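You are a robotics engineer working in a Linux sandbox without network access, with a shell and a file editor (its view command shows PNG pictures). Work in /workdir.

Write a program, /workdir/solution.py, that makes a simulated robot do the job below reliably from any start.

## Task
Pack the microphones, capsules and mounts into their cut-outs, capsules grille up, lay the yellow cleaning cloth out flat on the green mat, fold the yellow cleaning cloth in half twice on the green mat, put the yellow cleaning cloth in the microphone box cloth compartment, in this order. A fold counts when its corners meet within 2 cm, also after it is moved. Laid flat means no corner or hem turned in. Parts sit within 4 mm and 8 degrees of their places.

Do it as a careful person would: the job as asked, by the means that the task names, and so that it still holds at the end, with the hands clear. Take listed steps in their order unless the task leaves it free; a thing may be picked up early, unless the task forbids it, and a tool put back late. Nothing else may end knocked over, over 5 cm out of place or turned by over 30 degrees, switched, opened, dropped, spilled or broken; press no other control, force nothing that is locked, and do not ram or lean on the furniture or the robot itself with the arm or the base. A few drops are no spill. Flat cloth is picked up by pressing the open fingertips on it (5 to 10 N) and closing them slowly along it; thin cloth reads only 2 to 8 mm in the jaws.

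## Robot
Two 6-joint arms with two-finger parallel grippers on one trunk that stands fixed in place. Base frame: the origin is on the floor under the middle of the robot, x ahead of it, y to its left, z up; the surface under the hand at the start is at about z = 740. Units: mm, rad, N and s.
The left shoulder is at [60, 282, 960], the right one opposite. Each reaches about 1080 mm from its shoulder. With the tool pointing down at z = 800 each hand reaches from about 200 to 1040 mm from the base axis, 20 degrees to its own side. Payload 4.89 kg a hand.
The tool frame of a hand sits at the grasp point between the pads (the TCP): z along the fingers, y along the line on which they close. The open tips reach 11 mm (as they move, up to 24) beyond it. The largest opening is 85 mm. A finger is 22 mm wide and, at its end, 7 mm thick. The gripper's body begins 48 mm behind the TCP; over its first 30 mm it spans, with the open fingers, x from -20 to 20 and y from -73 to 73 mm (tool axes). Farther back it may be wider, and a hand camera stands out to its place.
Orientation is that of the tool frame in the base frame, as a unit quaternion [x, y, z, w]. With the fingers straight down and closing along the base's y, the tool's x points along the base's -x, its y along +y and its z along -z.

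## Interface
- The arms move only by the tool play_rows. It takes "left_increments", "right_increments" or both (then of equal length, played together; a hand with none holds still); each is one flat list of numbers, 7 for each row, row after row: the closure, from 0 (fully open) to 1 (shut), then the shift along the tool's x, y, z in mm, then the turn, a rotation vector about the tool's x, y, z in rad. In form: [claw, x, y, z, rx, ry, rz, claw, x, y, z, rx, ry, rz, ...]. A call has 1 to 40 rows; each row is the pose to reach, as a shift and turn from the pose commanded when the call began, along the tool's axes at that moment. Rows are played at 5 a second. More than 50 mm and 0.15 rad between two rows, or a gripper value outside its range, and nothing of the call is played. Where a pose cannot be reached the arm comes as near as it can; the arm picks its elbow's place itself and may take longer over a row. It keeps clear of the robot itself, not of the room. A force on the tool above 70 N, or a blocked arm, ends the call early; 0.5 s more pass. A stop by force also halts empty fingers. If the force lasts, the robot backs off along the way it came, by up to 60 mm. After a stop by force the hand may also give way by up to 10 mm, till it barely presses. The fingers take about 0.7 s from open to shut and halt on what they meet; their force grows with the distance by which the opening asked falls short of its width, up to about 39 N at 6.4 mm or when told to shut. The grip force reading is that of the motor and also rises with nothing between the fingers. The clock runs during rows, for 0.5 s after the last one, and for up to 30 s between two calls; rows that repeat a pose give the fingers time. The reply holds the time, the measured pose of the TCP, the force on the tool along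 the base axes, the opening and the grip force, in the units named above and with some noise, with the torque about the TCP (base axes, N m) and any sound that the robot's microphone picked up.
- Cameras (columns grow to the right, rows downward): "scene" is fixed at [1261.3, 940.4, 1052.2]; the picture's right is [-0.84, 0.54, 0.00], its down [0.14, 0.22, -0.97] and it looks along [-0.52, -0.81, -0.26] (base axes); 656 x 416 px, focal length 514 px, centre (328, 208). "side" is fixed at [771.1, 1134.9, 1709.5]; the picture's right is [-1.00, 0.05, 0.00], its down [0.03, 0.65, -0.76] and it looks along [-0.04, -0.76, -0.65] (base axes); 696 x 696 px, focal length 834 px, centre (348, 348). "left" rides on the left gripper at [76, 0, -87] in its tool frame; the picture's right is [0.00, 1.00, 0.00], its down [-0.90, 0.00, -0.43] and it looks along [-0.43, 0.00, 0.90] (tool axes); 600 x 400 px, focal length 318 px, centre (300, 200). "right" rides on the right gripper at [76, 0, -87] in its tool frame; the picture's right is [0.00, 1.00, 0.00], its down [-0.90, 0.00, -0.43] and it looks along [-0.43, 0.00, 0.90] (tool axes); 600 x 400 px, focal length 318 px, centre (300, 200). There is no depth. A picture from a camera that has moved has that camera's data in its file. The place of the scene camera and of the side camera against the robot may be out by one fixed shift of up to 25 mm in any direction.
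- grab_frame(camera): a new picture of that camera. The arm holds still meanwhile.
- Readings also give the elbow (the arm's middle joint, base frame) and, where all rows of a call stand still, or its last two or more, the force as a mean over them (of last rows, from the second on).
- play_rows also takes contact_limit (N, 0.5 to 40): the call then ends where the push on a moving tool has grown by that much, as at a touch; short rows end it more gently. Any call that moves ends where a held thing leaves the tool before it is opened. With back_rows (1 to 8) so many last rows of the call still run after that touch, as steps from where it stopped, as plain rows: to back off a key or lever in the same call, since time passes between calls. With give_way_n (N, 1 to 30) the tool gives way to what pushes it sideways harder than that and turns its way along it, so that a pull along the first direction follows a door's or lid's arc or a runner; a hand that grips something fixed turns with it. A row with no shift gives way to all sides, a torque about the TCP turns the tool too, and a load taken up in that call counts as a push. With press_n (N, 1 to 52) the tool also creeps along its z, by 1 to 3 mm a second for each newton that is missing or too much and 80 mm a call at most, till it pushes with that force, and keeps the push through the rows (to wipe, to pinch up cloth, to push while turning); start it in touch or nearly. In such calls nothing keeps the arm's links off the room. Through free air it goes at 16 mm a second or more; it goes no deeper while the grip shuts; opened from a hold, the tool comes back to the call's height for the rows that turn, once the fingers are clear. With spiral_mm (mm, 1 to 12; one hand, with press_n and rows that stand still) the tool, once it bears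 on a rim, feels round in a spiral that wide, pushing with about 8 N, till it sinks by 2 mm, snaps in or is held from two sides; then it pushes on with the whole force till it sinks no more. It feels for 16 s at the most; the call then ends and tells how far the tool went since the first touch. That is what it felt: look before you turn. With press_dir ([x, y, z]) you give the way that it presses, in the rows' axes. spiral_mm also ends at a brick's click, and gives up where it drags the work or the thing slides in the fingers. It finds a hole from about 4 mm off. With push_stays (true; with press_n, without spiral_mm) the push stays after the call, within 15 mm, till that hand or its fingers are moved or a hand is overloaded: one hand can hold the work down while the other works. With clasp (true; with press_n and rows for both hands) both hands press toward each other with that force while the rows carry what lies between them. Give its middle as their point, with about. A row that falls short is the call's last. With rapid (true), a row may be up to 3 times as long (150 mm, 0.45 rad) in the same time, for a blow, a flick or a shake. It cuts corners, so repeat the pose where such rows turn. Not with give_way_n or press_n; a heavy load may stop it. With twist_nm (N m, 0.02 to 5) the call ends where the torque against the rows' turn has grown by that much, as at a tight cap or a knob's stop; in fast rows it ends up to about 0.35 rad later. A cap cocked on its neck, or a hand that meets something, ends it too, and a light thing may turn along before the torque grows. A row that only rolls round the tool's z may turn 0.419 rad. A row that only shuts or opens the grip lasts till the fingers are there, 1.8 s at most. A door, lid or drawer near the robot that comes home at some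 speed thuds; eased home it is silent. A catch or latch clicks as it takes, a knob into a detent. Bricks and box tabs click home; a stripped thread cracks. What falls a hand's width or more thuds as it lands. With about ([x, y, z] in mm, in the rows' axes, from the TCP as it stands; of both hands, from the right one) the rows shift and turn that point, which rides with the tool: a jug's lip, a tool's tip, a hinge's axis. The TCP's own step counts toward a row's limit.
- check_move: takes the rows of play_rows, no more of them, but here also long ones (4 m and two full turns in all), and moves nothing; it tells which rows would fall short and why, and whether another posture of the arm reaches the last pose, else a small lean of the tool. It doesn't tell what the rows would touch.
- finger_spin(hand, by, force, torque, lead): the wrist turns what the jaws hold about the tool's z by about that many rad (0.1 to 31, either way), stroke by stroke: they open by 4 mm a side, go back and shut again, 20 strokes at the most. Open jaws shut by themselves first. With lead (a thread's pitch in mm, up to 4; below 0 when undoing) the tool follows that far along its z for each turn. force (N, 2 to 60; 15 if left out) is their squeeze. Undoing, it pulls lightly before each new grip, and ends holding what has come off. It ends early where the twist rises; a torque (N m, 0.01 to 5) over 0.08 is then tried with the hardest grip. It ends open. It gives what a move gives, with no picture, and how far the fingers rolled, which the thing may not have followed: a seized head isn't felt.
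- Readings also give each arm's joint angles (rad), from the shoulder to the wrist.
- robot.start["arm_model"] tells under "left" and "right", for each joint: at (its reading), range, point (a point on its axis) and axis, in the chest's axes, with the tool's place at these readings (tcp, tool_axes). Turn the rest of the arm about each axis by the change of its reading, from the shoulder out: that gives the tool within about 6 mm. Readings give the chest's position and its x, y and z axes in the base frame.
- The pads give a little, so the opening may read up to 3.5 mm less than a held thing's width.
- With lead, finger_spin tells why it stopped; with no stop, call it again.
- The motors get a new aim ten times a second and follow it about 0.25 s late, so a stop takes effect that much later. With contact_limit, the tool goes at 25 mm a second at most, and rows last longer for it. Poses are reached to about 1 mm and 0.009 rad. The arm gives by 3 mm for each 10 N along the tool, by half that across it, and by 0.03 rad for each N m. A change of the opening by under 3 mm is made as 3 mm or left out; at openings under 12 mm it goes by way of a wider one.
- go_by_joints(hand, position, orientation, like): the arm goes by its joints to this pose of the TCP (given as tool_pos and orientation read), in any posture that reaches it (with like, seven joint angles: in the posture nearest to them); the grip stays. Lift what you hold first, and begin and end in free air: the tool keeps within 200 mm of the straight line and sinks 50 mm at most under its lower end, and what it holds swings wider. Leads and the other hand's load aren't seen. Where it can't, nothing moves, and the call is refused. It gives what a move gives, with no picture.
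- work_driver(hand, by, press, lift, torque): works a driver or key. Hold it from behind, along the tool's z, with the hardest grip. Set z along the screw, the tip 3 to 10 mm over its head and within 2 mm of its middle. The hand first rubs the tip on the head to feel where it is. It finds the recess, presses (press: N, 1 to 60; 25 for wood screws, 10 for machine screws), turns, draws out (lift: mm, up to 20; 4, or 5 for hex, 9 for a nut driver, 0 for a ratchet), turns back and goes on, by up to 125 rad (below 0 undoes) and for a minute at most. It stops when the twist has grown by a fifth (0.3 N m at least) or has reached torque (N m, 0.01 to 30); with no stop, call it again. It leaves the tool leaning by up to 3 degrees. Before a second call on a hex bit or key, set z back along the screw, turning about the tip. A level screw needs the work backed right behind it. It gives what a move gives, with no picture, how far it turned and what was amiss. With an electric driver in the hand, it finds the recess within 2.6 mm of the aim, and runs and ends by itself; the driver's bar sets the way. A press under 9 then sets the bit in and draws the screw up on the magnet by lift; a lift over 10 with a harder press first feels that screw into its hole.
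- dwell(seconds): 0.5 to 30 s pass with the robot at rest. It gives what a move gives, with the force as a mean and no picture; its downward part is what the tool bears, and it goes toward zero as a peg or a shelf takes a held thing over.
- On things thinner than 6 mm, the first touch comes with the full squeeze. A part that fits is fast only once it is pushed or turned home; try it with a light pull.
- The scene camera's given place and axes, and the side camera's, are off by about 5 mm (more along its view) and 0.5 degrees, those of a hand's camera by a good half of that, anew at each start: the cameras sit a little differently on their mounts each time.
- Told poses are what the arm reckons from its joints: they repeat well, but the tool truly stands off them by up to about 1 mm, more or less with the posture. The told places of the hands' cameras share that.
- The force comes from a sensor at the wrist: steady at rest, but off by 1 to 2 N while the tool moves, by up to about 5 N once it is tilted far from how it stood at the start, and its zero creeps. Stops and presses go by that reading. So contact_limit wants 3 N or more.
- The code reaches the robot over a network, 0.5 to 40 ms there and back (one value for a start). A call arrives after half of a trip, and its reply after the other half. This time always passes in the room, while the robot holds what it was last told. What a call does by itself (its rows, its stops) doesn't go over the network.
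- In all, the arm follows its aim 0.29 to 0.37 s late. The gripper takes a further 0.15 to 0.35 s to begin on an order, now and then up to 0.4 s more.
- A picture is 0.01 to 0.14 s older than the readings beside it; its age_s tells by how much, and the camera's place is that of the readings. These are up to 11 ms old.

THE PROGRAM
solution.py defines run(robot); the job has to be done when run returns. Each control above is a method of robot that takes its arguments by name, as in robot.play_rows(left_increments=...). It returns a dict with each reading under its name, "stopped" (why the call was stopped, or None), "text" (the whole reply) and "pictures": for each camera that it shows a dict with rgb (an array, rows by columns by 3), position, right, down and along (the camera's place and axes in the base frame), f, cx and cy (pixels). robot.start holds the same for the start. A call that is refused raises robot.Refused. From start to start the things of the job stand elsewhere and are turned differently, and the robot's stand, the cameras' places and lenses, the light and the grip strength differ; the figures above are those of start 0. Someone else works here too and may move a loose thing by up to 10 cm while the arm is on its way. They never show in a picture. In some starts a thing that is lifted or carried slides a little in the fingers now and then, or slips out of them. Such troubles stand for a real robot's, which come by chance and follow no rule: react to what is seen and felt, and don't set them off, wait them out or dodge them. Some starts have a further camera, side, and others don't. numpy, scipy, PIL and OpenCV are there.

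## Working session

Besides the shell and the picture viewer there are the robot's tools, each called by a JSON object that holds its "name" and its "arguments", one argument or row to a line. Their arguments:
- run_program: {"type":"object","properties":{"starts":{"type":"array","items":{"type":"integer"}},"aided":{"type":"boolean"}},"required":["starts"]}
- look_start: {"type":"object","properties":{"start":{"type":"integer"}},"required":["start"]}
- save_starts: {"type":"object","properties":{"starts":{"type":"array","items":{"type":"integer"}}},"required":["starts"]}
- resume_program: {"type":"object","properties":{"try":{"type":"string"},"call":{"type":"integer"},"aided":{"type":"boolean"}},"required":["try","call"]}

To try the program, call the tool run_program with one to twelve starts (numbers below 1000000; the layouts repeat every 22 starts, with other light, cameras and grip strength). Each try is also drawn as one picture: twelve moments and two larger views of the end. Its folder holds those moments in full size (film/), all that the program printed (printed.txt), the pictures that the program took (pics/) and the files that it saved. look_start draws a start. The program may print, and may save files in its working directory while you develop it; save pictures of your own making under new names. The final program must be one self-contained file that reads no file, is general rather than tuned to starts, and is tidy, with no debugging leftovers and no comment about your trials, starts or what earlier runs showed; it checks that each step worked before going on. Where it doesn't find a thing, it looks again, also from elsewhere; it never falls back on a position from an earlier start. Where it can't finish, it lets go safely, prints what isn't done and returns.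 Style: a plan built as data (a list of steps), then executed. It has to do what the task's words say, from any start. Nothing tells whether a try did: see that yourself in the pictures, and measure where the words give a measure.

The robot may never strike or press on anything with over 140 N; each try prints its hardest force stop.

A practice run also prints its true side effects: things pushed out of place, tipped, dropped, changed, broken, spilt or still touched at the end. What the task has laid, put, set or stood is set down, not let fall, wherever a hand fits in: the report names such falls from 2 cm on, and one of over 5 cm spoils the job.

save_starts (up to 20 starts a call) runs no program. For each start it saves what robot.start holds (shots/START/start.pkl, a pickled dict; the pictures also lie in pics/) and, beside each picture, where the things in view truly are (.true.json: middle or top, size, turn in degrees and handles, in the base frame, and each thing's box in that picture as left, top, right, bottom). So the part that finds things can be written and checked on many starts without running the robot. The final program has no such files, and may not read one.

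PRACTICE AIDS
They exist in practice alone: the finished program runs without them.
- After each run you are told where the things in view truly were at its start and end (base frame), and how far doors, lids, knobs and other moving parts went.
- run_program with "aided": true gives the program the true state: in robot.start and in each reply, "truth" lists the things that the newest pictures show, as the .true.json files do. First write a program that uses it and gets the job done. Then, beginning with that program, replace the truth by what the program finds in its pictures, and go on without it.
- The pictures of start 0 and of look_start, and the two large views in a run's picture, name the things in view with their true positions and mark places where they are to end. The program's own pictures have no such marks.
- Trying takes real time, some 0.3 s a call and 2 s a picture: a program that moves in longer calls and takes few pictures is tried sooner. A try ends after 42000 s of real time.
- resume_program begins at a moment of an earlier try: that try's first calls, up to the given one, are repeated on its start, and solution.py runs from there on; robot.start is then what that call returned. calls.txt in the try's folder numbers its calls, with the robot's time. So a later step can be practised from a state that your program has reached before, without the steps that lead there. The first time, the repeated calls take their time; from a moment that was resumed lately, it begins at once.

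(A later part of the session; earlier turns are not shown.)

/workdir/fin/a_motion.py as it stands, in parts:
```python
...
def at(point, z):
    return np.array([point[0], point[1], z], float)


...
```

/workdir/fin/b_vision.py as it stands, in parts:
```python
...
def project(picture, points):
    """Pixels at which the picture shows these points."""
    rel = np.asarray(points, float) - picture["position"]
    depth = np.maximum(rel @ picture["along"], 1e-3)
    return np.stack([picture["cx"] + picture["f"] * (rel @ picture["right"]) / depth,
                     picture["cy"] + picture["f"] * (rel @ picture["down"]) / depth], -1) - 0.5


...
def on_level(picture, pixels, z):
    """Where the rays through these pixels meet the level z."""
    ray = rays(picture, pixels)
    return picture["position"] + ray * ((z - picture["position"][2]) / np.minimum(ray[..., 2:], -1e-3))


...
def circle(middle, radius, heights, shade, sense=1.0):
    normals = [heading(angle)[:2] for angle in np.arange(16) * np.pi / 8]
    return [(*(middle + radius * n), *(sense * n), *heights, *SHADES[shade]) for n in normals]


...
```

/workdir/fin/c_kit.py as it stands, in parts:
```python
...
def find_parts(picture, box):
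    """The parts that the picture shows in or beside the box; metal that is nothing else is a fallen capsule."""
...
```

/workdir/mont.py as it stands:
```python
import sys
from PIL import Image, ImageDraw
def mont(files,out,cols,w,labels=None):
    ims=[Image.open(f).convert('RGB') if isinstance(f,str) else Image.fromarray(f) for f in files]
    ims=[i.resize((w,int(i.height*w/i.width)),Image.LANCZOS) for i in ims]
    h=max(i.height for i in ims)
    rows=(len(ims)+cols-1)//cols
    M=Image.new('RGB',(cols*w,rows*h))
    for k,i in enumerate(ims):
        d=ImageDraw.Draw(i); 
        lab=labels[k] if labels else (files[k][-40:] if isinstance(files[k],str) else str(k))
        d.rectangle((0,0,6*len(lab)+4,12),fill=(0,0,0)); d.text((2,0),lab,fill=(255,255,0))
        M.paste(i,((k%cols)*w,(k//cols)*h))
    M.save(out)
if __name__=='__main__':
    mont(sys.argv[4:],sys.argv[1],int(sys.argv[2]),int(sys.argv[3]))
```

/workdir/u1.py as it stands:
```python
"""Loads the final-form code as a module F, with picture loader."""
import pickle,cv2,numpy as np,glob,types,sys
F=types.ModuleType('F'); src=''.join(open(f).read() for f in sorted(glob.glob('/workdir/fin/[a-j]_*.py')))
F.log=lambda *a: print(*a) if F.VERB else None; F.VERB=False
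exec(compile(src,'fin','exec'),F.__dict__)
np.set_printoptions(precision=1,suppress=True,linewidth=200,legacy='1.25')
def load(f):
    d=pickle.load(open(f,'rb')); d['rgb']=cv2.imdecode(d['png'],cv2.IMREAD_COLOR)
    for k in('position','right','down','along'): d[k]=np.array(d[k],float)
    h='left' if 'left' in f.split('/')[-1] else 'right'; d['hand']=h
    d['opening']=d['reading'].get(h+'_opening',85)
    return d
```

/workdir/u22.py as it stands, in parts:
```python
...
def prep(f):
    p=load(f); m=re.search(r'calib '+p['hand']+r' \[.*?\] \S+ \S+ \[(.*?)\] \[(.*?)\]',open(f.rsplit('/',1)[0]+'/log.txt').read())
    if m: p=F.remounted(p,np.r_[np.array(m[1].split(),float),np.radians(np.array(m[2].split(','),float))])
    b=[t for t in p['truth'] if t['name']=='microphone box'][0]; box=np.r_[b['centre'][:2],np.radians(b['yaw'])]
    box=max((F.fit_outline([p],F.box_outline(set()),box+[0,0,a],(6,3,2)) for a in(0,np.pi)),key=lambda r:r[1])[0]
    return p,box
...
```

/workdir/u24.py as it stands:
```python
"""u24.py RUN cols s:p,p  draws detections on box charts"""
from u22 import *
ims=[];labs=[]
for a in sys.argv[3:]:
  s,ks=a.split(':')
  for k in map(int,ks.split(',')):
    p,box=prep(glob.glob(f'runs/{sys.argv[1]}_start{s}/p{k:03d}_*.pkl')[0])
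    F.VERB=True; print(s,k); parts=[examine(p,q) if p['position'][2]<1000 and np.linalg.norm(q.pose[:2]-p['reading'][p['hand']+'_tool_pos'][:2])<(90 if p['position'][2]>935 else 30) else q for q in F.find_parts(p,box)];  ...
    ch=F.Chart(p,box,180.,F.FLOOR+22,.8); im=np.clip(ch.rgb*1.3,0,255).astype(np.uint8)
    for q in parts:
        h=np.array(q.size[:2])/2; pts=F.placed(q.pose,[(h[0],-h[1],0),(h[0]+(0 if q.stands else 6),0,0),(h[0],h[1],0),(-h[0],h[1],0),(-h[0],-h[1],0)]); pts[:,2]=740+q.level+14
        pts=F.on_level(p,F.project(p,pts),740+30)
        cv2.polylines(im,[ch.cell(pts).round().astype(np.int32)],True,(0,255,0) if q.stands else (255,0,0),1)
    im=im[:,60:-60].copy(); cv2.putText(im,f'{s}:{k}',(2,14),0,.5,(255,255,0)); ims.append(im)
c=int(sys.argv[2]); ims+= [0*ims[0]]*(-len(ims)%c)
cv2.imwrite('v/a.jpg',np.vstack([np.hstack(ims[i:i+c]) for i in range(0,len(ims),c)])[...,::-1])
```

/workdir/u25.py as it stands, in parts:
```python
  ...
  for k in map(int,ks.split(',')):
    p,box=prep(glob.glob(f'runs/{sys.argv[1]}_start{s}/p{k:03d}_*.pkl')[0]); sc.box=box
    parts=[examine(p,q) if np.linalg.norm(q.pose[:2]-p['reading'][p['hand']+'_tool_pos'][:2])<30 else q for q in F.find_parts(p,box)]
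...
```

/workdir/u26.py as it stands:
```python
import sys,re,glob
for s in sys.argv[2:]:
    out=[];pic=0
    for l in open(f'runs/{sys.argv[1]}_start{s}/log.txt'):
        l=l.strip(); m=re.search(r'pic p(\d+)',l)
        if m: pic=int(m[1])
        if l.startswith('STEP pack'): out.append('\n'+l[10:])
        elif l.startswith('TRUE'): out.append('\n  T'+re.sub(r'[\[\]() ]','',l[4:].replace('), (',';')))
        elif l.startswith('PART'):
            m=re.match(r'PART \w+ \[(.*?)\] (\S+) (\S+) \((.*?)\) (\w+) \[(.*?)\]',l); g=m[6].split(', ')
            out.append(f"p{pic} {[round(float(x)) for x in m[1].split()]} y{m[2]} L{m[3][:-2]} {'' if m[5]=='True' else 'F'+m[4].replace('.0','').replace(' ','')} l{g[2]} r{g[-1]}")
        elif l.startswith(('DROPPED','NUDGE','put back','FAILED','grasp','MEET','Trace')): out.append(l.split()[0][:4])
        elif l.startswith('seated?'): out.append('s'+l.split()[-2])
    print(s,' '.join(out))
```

```bash
cd /workdir && cat > u27.py <<'EOF'
"""crops of pictures round a true part: u27.py RUN cols name s:p,p"""
from u22 import *
ims=[]
for a in sys.argv[4:]:
  s,ks=a.split(':')
  for k in map(int,ks.split(',')):
    p,box=prep(glob.glob(f'runs/{sys.argv[1]}_start{s}/p{k:03d}_*.pkl')[0])
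    T=[t for t in p['truth'] if sys.argv[3] in t['name']]; aim=F.on_level(p,[300,124],760)
    t=min(T,key=lambda t:np.linalg.norm(np.array(t['centre'][:2])-aim[:2])); c=F.project(p,np.array(t['centre'],float)).round().astype(int)
    parts=F.find_parts(p,box); im=cv2.resize(np.clip(p['rgb']*1.3,0,255).astype(np.uint8),None,fx=2.5,fy=2.5,interpolation=cv2.INTER_CUBIC)
    for q in parts:
        cv2.circle(im,tuple(((F.project(p,F.at(q.pose,740+q.level+q.size[2]))+.5)*2.5).round().astype(int).tolist()),3,{'mo':(0,255,0),'ca':(255,0,0),'mi':(0,255,255)}[q.kind[:2]],-1)
    im=cv2.getRectSubPix(im,(250,250),tuple(map(float,c*2.5))); cv2.putText(im,f'{s}:{k} t{t["tilt"]}',(2,14),0,.5,(255,255,0)); ims.append(im)
c=int(sys.argv[2]); ims+= [0*ims[0]]*(-len(ims)%c)
cv2.imwrite('v/a.jpg',np.vstack([np.hstack(ims[i:i+c]) for i in range(0,len(ims),c)])[...,::-1])
EOF
python3 u27.py 042 6 mount 2245:53,60,65,70 2246:40,43,64,66,68,70 2248:55,60 2250:48,58 2253:50,55,59,78; python3 u26.py 042 2255 2257 2259 2261 2264 2265 | cut -c1-150 | grep -vE "r20.0 gras (s[01]|DROP)|^(mic|cap|mou)" | head -120
```

```text
2255 
  T-47,-129,18,90;-35,152,18,90 p20 [-35, 152] y-180 L8  l-0.0 r-1.48 NUDG 
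  T-47,-130,18,90;-35,151,18,90 p22 [-34, 150] y-180 L8  l-0.0 r-2.55 NUDG 
  T-47,-129,18,90;-34,146,18,90 p24 [-34, 146] y-180 L8  l-0.0 r0.5 NUDG 
  T-47,-129,18,90;-34,142,18,90 p31 [-33, 142] y-180 L8  l-0.0 r4.49 gras 
  T-47,-129,19,90;-34,139,19,90 p34 [-33, 140] y0 L8  l-0.0 r7.05 gras 
  T-47,-129,19,90;-34,140,19,90 p37 [-33, 141] y-180 L8  l-0.0 r5.99 NUDG 
  T-47,-129,19,90;-33,142,19,90 p39 [-32, 143] y-180 L8  l-0.0 r3.98 gras 
  T-46,-129,19,90;-32,135,18,90 p42 [-32, 136] y-180 L8  l-0.0 r10.99 gras 
  T-46,-129,19,90;-32,141,19,90 p45 [-32, 142] y179 L8  l-0.0 r4.93 gras FAIL 
  T-46,-129,19,90;-32,136,19,90 p47 [-32, 136] y1 L8  l-0.0 r11.18 gras 
  T59,-78,29,90;77,115,22,0 p57 [59, -79] y68 L18 F28,21,21 l0.52 r20.0 gras 
  T56,93,22,0;77,115,22,0 p59 [-74, -123] y-92 L18 F21,21,28 l-0.0 r-5.52 NUDG 
  T57,94,22,0;77,115,22,0 p61 [57, 94] y-92 L8  l-0.0 r10.95 gras s1.0 
  T45,-129,22,0;77,115,22,0 p66 [72, -93] y-92 L18 F21,21,28 l0.35 r16.42 gras 
  T-41,-20,24,0;34,-14,24,0 p77 [34, -14] y25 L8  l-0.0 r6.7 gras DROP 
  T-41,-20,24,0;81,-60,34,0 p80 [49, -118] y66 L18  l-0.0 r13.06 
  T-41,-20,24,0;81,-60,34,0 p83 [81, -60] y13 L18  l-0.0 r17.35 gras s0.94 
  T-41,-20,24,0;91,-134,24,0
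2257 
  T-30,91,19,90;-18,117,18,90 p11 [-29, 92] y178 L8  l-0.0 r-2.65 NUDG 
  T-31,85,19,90;-19,118,18,90 p13 [-30, 85] y177 L8  l-0.0 r5.08 
  T-30,84,19,90;-18,117,18,90 p16 [-30, 85] y178 L8  l-0.0 r4.26 
  T-30,84,19,90;-18,117,18,90 p19 [-29, 85] y178 L8  l-0.0 r4.24 NUDG 
  T-30,97,18,90;-19,118,18,90 p21 [-25, 98] y-180 L8  l-0.0 r-9.09 NUDG 
  T-30,90,19,90;-18,117,18,90 p23 [-30, 90] y178 L8  l-0.0 r-1.59 NUDG 
  T-30,83,18,90;-18,118,18,90 p25 [-30, 84] y178 L8  l-0.0 r5.37 
  T-31,83,18,90;-19,118,18,90 p28 [-31, 84] y177 L8  l-0.0 r6.42 
  T-31,83,18,90;-19,117,18,90 p31 [-31, 84] y178 L8  l-0.0 r5.32 NUDG FAIL 
  T-29,77,19,90;-18,117,18,90 p32 [-29, 77] y178 L8  l-0.0 r12.41 
  T-29,77,19,90;-18,117,18,90 p35 [-29, 77] y178 L8  l-0.0 r11.92 
  T-29,77,19,90;-18,118,18,90 p38 [-30, 78] y178 L8  l-0.0 r12.68 NUDG 
  T-30,73,18,90;-19,117,18,90 p40 [-30, 73] y178 L8  l-0.0 r16.4 
  T-29,73,18,90;-18,117,18,90 p43 [-30, 73] y178 L8  l-0.0 r16.13 NUDG 
  T-30,68,18,90;-19,118,18,90 p45 [-30, 68] y178 L8  l-0.0 r20.0 
  T-30,67,18,90;-18,117,18,90 p48 [-30, 68] y178 L8  l-0.0 r20.0 
  T-30,67,18,90;-18,117,18,90 p51 [-30, 68] y178 L8  l-0.0 r20.0 NUDG 
  T-30,63,19,90;-19,118,18,90 p53 [-30, 63] y178 L8  l-0.0 r20.0 
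  T-30,62,19,90;-19,117,18,90 p56 [-30, 63] y178 L8  l-0.0 r20.0 FAIL 
  T-30,63,19,90;-18,117,18,90 p58 [-30, 62] y178 L8  l-0.0 r20.0 
  T-30,63,19,90;-18,117,18,90 p61 [-30, 63] y178 L8  l-0.0 r20.0 
  T-30,63,19,90;-19,118,18,90 p64 [-30, 64] y178 L8  l-0.0 r20.0 NUDG 
  T-30,56,18,90;-19,117,18,90 p66 [-30, 57] y178 L8  l-0.0 r20.0 
  T-29,56,18,90;-18,117,18,90 p69 [-30, 57] y178 L8  l-0.0 r20.0 
  T-30,57,18,90;-19,118,18,90 p72 [-30, 57] y178 L8  l-0.0 r20.0 NUDG 
  T-31,62,18,90;-18,117,18,90 p74 [-31, 62] y178 L8  l-0.0 r20.0 
  T-31,62,18,90;-18,117,18,90 p77 [-31, 62] y177 L8  l-0.0 r20.0 
  T-31,62,18,90;-19,118,18,90 p80 [-31, 63] y178 L8  l-0.0 r20.0 NUDG 
  T-45,-130,19,90;-34,-24,19,90
2259 
  T-46,-130,19,90;-19,114,19,90 p16 [-44, -130] y-180 L8  l-0.0 r16.81 s0.83 
  T53,-70,32,0;78,117,22,0 p25 [0, -129] y-3 L18 F28,21,21 l0.52 r6.22 gras 
  T45,-128,22,0;103,5,18,90 p34 [-1, -129] y-3 L18 F28,21,21 l0.52 r5.82 gras 
  T46,-129,22,0;105,4,19,90 p36 [102, 5] y-77 L8 F28,21,21 l0.52 r-2.87 NUDG 
  T46,-128,22,0;98,20,18,90 p38 [99, 20] y-77 L8 F28,21,21 l-0.0 r1.49 gras 
  T46,-128,22,0;98,20,18,90 p40 [98, 20] y-77 L8 F28,21,21 l0.52 r1.45 gras 
  T46,-129,22,0;99,19,18,90 p42 [98, 20] y-78 L8 F28,21,21 l0.52 r1.65 NUDG 
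  T46,-128,22,0;93,33,18,90 p44 [92, 34] y-77 L8 F28,21,21 l0.52 r7.62 gras 
  T45,-128,22,0;97,34,19,90 p46 [-1, -128] y-3 L18 F28,21,21 l0.52 r6.39 gras 
  T46,-128,22,0;96,33,19,90 p48 [96, 34] y-77 L8 F28,21,21 l0.52 r3.21 gras 
  T46,-127,22,0;103,34,19,90 p50 [101, 35] y-83 L8 F28,21,21 l0.52 r-0.58 NUDG FAIL 
  T46,-127,22,0;96,45,18,90 p52 [97, 46] y-77 L8 F28,21,21 l0.52 r2.74 gras 
  T46,-127,22,0;96,45,19,90 p54 [-1, -128] y-3 L18 F28,21,21 l0.52 r6.76 gras 
  T46,-128,22,0;97,44,19,90 p56 [96, 45] y-77 L8 F28,21,21 l0.52 r3.45 gras 
  T46,-127,22,0;106,46,18,90 p58 [103, 47] y-82 L8 F28,21,21 l0.52 r-2.95 NUDG 
  T46,-127,22,0;97,57,18,90 p60 [97, 58] y-77 L8 F28,21,21 l0.52 r2.69 gras 
  T46,-127,22,0;97,58,19,90
2261 
  T-58,60,19,90;-18,115,18,90 p11 [-58, 60] y25 L8  l-0.0 r10.73 gras s1.0 
  T-46,-127,18,90;-25,39,19,90 p18 [-24, 39] y178 L8  l-0.0 r20.0 gras 
  T72,1,22,0;78,116,22,0 p28 [-2, -130] y0 L18 F28,21,21 l0.52 r7.67 gras 
  T73,2,22,0;78,116,22,0 p30 [73, 1] y50 L8  l-0.0 r17.17 gras s1.0 
  T45,-129,22,0;33,5,19,90 p37 [-2, -131] y0 L18 F28,21,21 l0.52 r7.49 gras 
  T45,-128,22,0;33,6,19,90 p39 [35, 7] y-160 L8 F28,21,21 l-0.79 r1.49 gras 
  T45,-128,22,0;-62,20,22,0 p41 [-62, 19] y50 L8  l-0.0 r20.0 gras put 
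  T-103,95,24,0;42,-26,24,0 p49 [42, -27] y-177 L8  l-0.0 r-2.97 NUDG 
  T-103,94,24,0;23,-19,24,0 p51 [24, -20] y-178 L8  l-0.0 r3.9 gras s0.88 
  T-102,95,24,0;91,-133,24,0 p55 [35, -70] y-138 L18  l-0.0 r-8.45 NUDG 
  T-103,95,24,0;90,-134,24,0 p57 [-106, -41] y165 L8  l-0.0 r-0.53 NUDG 
  T-103,95,24,0;91,-133,24,0 p59 [44, -114] y177 L18  l-0.0 r-8.28 NUDG 
  T-103,95,24,0;91,-133,24,0 p61 [-103, 95] y111 L8  l-0.0 r-0.06 NUDG 
  T-96,82,24,0;91,-134,24,0 p63 [-93, -41] y-141 L8  l-0.0 r-0.4 NUDG 
  T-95,83,24,0;91,-133,24,0
2264 
  T-45,-153,29,90;-19,114,19,90 p16 [-19, 115] y177 L8  l-0.0 r20.0 gras 
  T-45,-153,29,90;-18,112,19,90 p19 [-45, -152] y-180 L18  l-0.0 r-0.52 NUDG 
  T-44,-146,28,90;-18,113,19,90 p21 [-45, -146] y1 L18  l-0.0 r1.18 gras s1.0 
  T88,-77,24,124;77,115,22,0 p32 [-1, -128] y-2 L18 F28,21,21 l0.52 r6.49 gras 
  T88,-77,24,124;77,115,22,0 p34 [89, -77] y-37 L18 F21,21,28 l-0.0 r11.23 gras 
  T-66,85,18,90;77,115,22,0 p36 [-64, 84] y98 L8 F28,21,21 l0.52 r20.0 gras 
  T-56,7,24,0;90,-133,31,34 p49 [81, -132] y121 L18  l-0.0 r5.66 gras 
  T-56,7,24,0;91,-138,31,34 p52 [82, -137] y106 L18  l-0.0 r6.27 gras 
  T-56,7,24,0;93,-138,32,29 p57 [85, -137] y91 L18  l-0.0 r12.04 s0.56 
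  T97,-71,26,101;92,-138,32,29 p63 [97, -69] y-7 L18 F33,32,20 l-0.0 r1.04 gras 
  T-61,105,18,90;93,-138,32,29 p66 [-62, 113] y76 L8  l0.05 r20.0 gras 
  T-65,95,18,90;93,-138,32,29 p71 [39, -117] y129 L18  l-0.0 r10.15 
  T-65,94,18,90;92,-138,32,29 p74 [-64, 102] y3 L8  l-0.0 r20.0 
  T-65,94,18,90;93,-138,32,29 p78 [41, -115] y113 L18  l-0.0 r6.16 
  T-65,95,18,90;92,-138,32,29 p81 [-67, 100] y16 L8  l-0.0 r20.0 
  T-65,95,18,90;92,-138,32,29
2265 
  T-36,-27,19,90;-19,115,19,90 p11 [-35, -27] y-180 L8  l-0.0 r0.46 NUDG 
  T-36,-22,18,90;-19,115,19,90 p13 [-35, -22] y0 L8  l-0.0 r-1.42 NUDG 
  T-35,-18,19,90;-19,115,19,90 p15 [-35, -18] y-180 L8  l-0.0 r2.59 gras 
  T-35,-17,19,90;-19,115,19,90 p18 [-34, -17] y-180 L8  l-0.0 r3.55 gras 
  T-36,-17,18,90;-19,115,19,90 p21 [-35, -17] y-180 L8  l-0.0 r3.62 NUDG 
  T-34,-11,18,90;-19,115,19,90 p23 [-34, -12] y0 L8  l-0.0 r8.99 gras 
  T-34,-25,19,90;-19,115,19,90 p26 [-34, -24] y0 L8  l-0.0 r-2.09 NUDG 
  T-34,-22,18,90;-19,115,19,90 p28 [-33, -22] y-180 L8  l-0.0 r-1.95 NUDG 
  T-32,-23,19,90;-19,115,19,90 p30 [-31, -22] y-180 L8  l-0.0 r-1.93 NUDG FAIL 
  T-31,-18,19,90;-19,115,19,90 p31 [-30, -18] y-180 L8  l-0.0 r2.35 gras 
  T-31,-12,18,90;-19,115,19,90 p34 [-30, -12] y-180 L8  l-0.0 r8.58 gras 
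  T-31,-16,19,90;-19,114,19,90 p37 [-31, -16] y0 L8  l-0.0 r4.58 NUDG 
  T-28,-11,18,90;-19,115,19,90 p39 [-28, -11] y-180 L8  l-0.0 r7.67 gras 
  T-28,-14,19,90;-19,115,19,90 p42 [-27, -14] y0 L8  l-0.0 r2.87 gras s0.92 
  T26,-99,29,90;78,115,22,0 p53 [26, -99] y148 L18 F28,21,21 l0.52 r-1.24 NUDG 
  T27,-91,28,90;77,115,22,0 p55 [28, -91] y148 L18 F28,21,21 l0.52 r10.96 gras 
  T5,77,22,0;77,115,22,0 p57 [5, 77] y168 L8  l-0.0 r20.0 gras 
  T5,75,22,0;77,115,22,0 p60 [6, 75] y168 L8  l-0.0 r20.0 gras 
  T9,63,22,0;77,115,22,0 p63 [10, 63] y168 L8  l-0.0 r16.5 gras s1.0 
```

View /workdir/v/a.jpg

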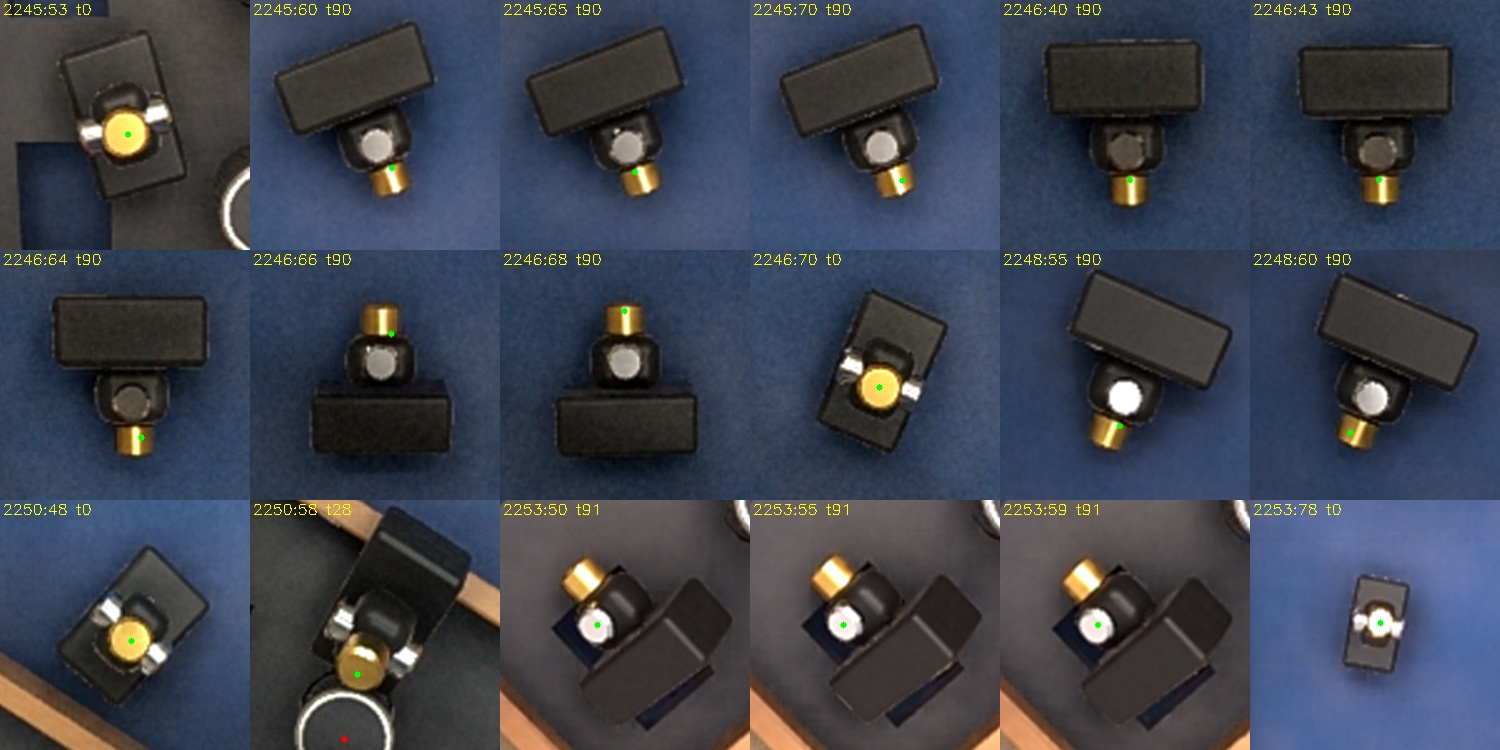

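```bash
cd /workdir && for a in 2245:11 2255:34 2265:15 2261:18 2264:16 2265:57 2259:44 2259:52; do s=${a%:*}; p=$(printf p%03d ${a#*:}); echo "== $a"; grep -A16 "pic $p" runs/042_start$s/log.txt | grep -A5 "^grasp" | cut -c1-210; done; grep -A8 "pic p032" runs/042_start2257/log.txt | cut -c1-200; python3 u24.py 042 5 2257:13,14,33,46 2245:11,12 2248:27 2250:25 2261:57,59
```

```text
== 2245:11
grasp microphone left [415.5  -0. ] 9.3 [-10.9 -11.   16. ]
  #32 t=55.3 n=6 l [721.0, 73.3, 815.8] F[0.3, 0.2, 0.3] o34.8 g0.1
  #33 t=57.6 n=2 l [720.8, 72.6, 784.3] F[0.5, -0.7, 1.3] o34.8 g0.1 stopped in row 2 (left hand): the force on the tool changed by as much as was asked; the commanded pose now lies on the row's line, as far al
  #34 t=59.1 n=1 l [720.8, 72.5, 786.9] F[-0.3, 0.9, 5.9] o14.4 g36.7
  #35 t=60.9 n=1 l [720.4, 72.8, 786.7] F[0.7, 0.3, -0.2] o34.8 g0.0
  #36 t=62.2 n=3 l [720.5, 72.9, 816.3] F[0.0, 0.3, -0.2] o34.8 g0.1
== 2255:34
grasp microphone left [273.2  -0. ] 7.1 [-32.9 139.2  16. ]
  #105 t=189.8 n=5 l [601.6, 52.5, 815.5] F[0.6, 0.4, 0.5] o30.4 g0.1
  #106 t=191.8 n=2 l [602.0, 52.2, 791.0] F[-0.1, 0.7, 1.1] o30.4 g0.2 stopped in row 1 (left hand): the force on the tool changed by as much as was asked; the commanded pose now lies on the row's line, as far 
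  #107 t=192.7 n=1 l [602.0, 52.2, 791.1] F[0.4, 0.5, 0.2] o30.4 g0.0
  #108 t=193.8 n=2 l [601.8, 52.5, 818.7] F[0.8, 0.3, -0.4] o30.4 g0.1
  #109 t=196.1 n=8 l [740.0, 61.9, 986.1] F[0.2, -0.1, 0.2] o85.2 g0.0
== 2265:15
grasp microphone left [371.8  -0. ] 2.6 [-11.7 -18.7  16. ]
  #50 t=89.6 n=6 l [709.8, 69.9, 816.3] F[-0.1, -0.5, 0.0] o24.5 g0.0
  #51 t=91.6 n=2 l [710.2, 69.8, 790.2] F[-0.2, -0.7, -0.1] o24.5 g0.1 stopped in row 1 (left hand): the force on the tool changed by as much as was asked; the commanded pose now lies on the row's line, as far 
  #52 t=93.0 n=1 l [710.2, 69.5, 792.2] F[-0.9, -0.2, 4.3] o0.0 g14.3
  #53 t=94.8 n=1 l [710.1, 69.6, 792.3] F[-0.5, 0.1, 0.1] o24.1 g0.0
  #54 t=95.9 n=2 l [710.5, 69.7, 817.3] F[-0.1, -0.1, -0.5] o24.1 g0.0
== 2261:18
grasp microphone left [668.6  -0. ] 20.0 [-24.3  39.1  16. ]
  #60 t=97.5 n=5 l [660.9, 230.1, 815.1] F[0.2, 0.1, -0.3] o36.5 g0.0
  #61 t=99.8 n=2 l [659.3, 230.1, 780.5] F[0.1, 0.3, -0.7] o36.5 g0.1
  #62 t=101.3 n=1 l [659.3, 230.1, 780.5] F[0.1, 0.1, -0.9] o20.3 g26.8
  #63 t=103.5 n=10 l [557.0, 171.7, 819.0] F[-0.6, 0.1, -0.4] o0.0 g21.9 stopped in row 9 (left hand): the held thing left the tool; the commanded pose is now the measured one
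lost it
== 2264:16
grasp microphone right [393.5  -0. ] 20.0 [-18.3 115.2  16. ]
  #42 t=70.1 n=5 r [610.3, -6.1, 816.3] F[0.0, -0.1, 0.4] o35.9 g0.1
  #43 t=72.4 n=2 r [610.2, -6.9, 779.9] F[0.5, 0.1, 0.9] o35.9 g0.1
  #44 t=73.6 n=1 r [610.2, -6.9, 780.0] F[0.7, -0.4, 0.6] o20.4 g28.0
  #45 t=74.9 n=16 r [630.2, -42.2, 818.1] F[0.1, 0.1, 1.2] o0.0 g21.3 stopped in row 5 (right hand): the held thing left the tool; the commanded pose is now the measured one
lost it
== 2265:57
grasp capsule left [345.  -0.] 20.0 [ 5.6 76.6 21. ]
  #227 t=430.1 n=5 l [714.4, -27.1, 816.3] F[-1.0, -0.5, 0.0] o36.8 g0.1
  #228 t=432.1 n=2 l [713.3, -26.9, 785.0] F[-1.3, -1.0, 0.4] o36.8 g0.1
  #229 t=433.6 n=1 l [713.2, -26.9, 785.0] F[-0.9, -0.9, 0.2] o20.3 g19.4
  #230 t=435.1 n=14 l [694.8, 17.4, 823.3] F[-0.5, -0.9, -0.4] o0.0 g16.3 stopped in row 5 (left hand): the held thing left the tool; the commanded pose is now the measured one
lost it
== 2259:44
grasp capsule right [525.   29.8] 7.6 [90.9 38.1 15.5]
  #162 t=337.5 n=5 r [516.3, 10.4, 812.8] F[0.5, -0.5, -0.6] o32.1 g0.1
  #163 t=339.5 n=2 r [516.8, 10.2, 786.5] F[0.4, -0.9, 0.6] o32.1 g0.0 stopped in row 1 (right hand): the force on the tool changed by as much as was asked; the commanded pose now lies on the row's line, as far
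  #164 t=340.9 n=1 r [518.2, 10.6, 794.1] F[-0.6, -0.9, 19.6] o0.0 g27.9
  #165 t=343.1 n=1 r [518.2, 10.4, 794.5] F[-0.1, -0.3, -0.5] o32.1 g0.1
  #166 t=344.1 n=2 r [516.4, 10.1, 808.2] F[1.2, -0.5, -0.3] o32.1 g0.1
== 2259:52
grasp capsule right [525.   29.8] 2.7 [95.8 49.9 15.5]
  #205 t=428.4 n=5 r [508.4, 20.2, 812.7] F[0.6, -1.4, -0.7] o24.9 g0.0
  #206 t=430.4 n=2 r [508.8, 20.5, 787.3] F[0.2, -0.9, 1.2] o24.9 g0.0 stopped in row 1 (right hand): the force on the tool changed by as much as was asked; the commanded pose now lies on the row's line, as far
  #207 t=431.2 n=1 r [508.8, 20.5, 787.3] F[0.3, -1.1, 0.8] o24.9 g0.1
  #208 t=432.2 n=2 r [508.8, 20.3, 815.9] F[-0.2, -0.4, 0.0] o24.9 g0.1
  #209 t=435.0 n=11 r [481.3, -68.1, 1045.8] F[-0.9, -0.5, 0.4] o85.2 g0.0
  #100 pic p032 left [[988, 459, 741], [1006, 558, 741], [1023, 698, 743], [950, 531, 742]] 0.27 792.0
track [-0.3 -0.2] 0.02 0.98
TRUE [([-29, 77, 19], 90), ([-18, 117, 18], 90)]
PART microphone [-29.4  76.7] 178 8.0 (120.0, 20.0, 20.0) True [7.09, 0.84, -0.0, -0.0, 0.0, 12.41]
  #101 t=200.8 n=7 l [595.4, 78.4, 841.3] F[0.4, 0.1, 0.1] o84.9 g0.1
  #102 pic p033 left [[988, 459, 741], [1006, 558, 741], [1023, 698, 743], [950, 531, 742]] 0.27 792.0
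track [-0.7 -0.9] 0.0 0.67
  #103 t=204.7 n=12 l [660.1, 67.7, 1046.0] F[-0.5, -0.2, 0.1] o84.9 g0.0
  #104 pic p034 left [[988, 459, 741], [1006, 558, 741], [1023, 698, 743], [950, 531, 742]] 0.27 792.0
2257 13
mount? 0.36 0.27 0.0 1.5707963267948966
mount? 0.38 0.23 0.0 1.5707963267948966
2257 14
capsule? [0.48, 0.0]
2257 33
capsule? [0.48, 0.0]
2257 46
capsule? [0.38, 0.0]
2245 11
mount? 0.3 0.22 0.0 1.5707963267948966
mount? 0.33 0.27 0.0 1.5707963267948966
2245 12
2248 27
2250 25
capsule? [0.85, 0.24]
2261 57
2261 59
capsule? [0.84, 0.17]
mount? 0.29 0.19 0.0 1.5707963267948966
```

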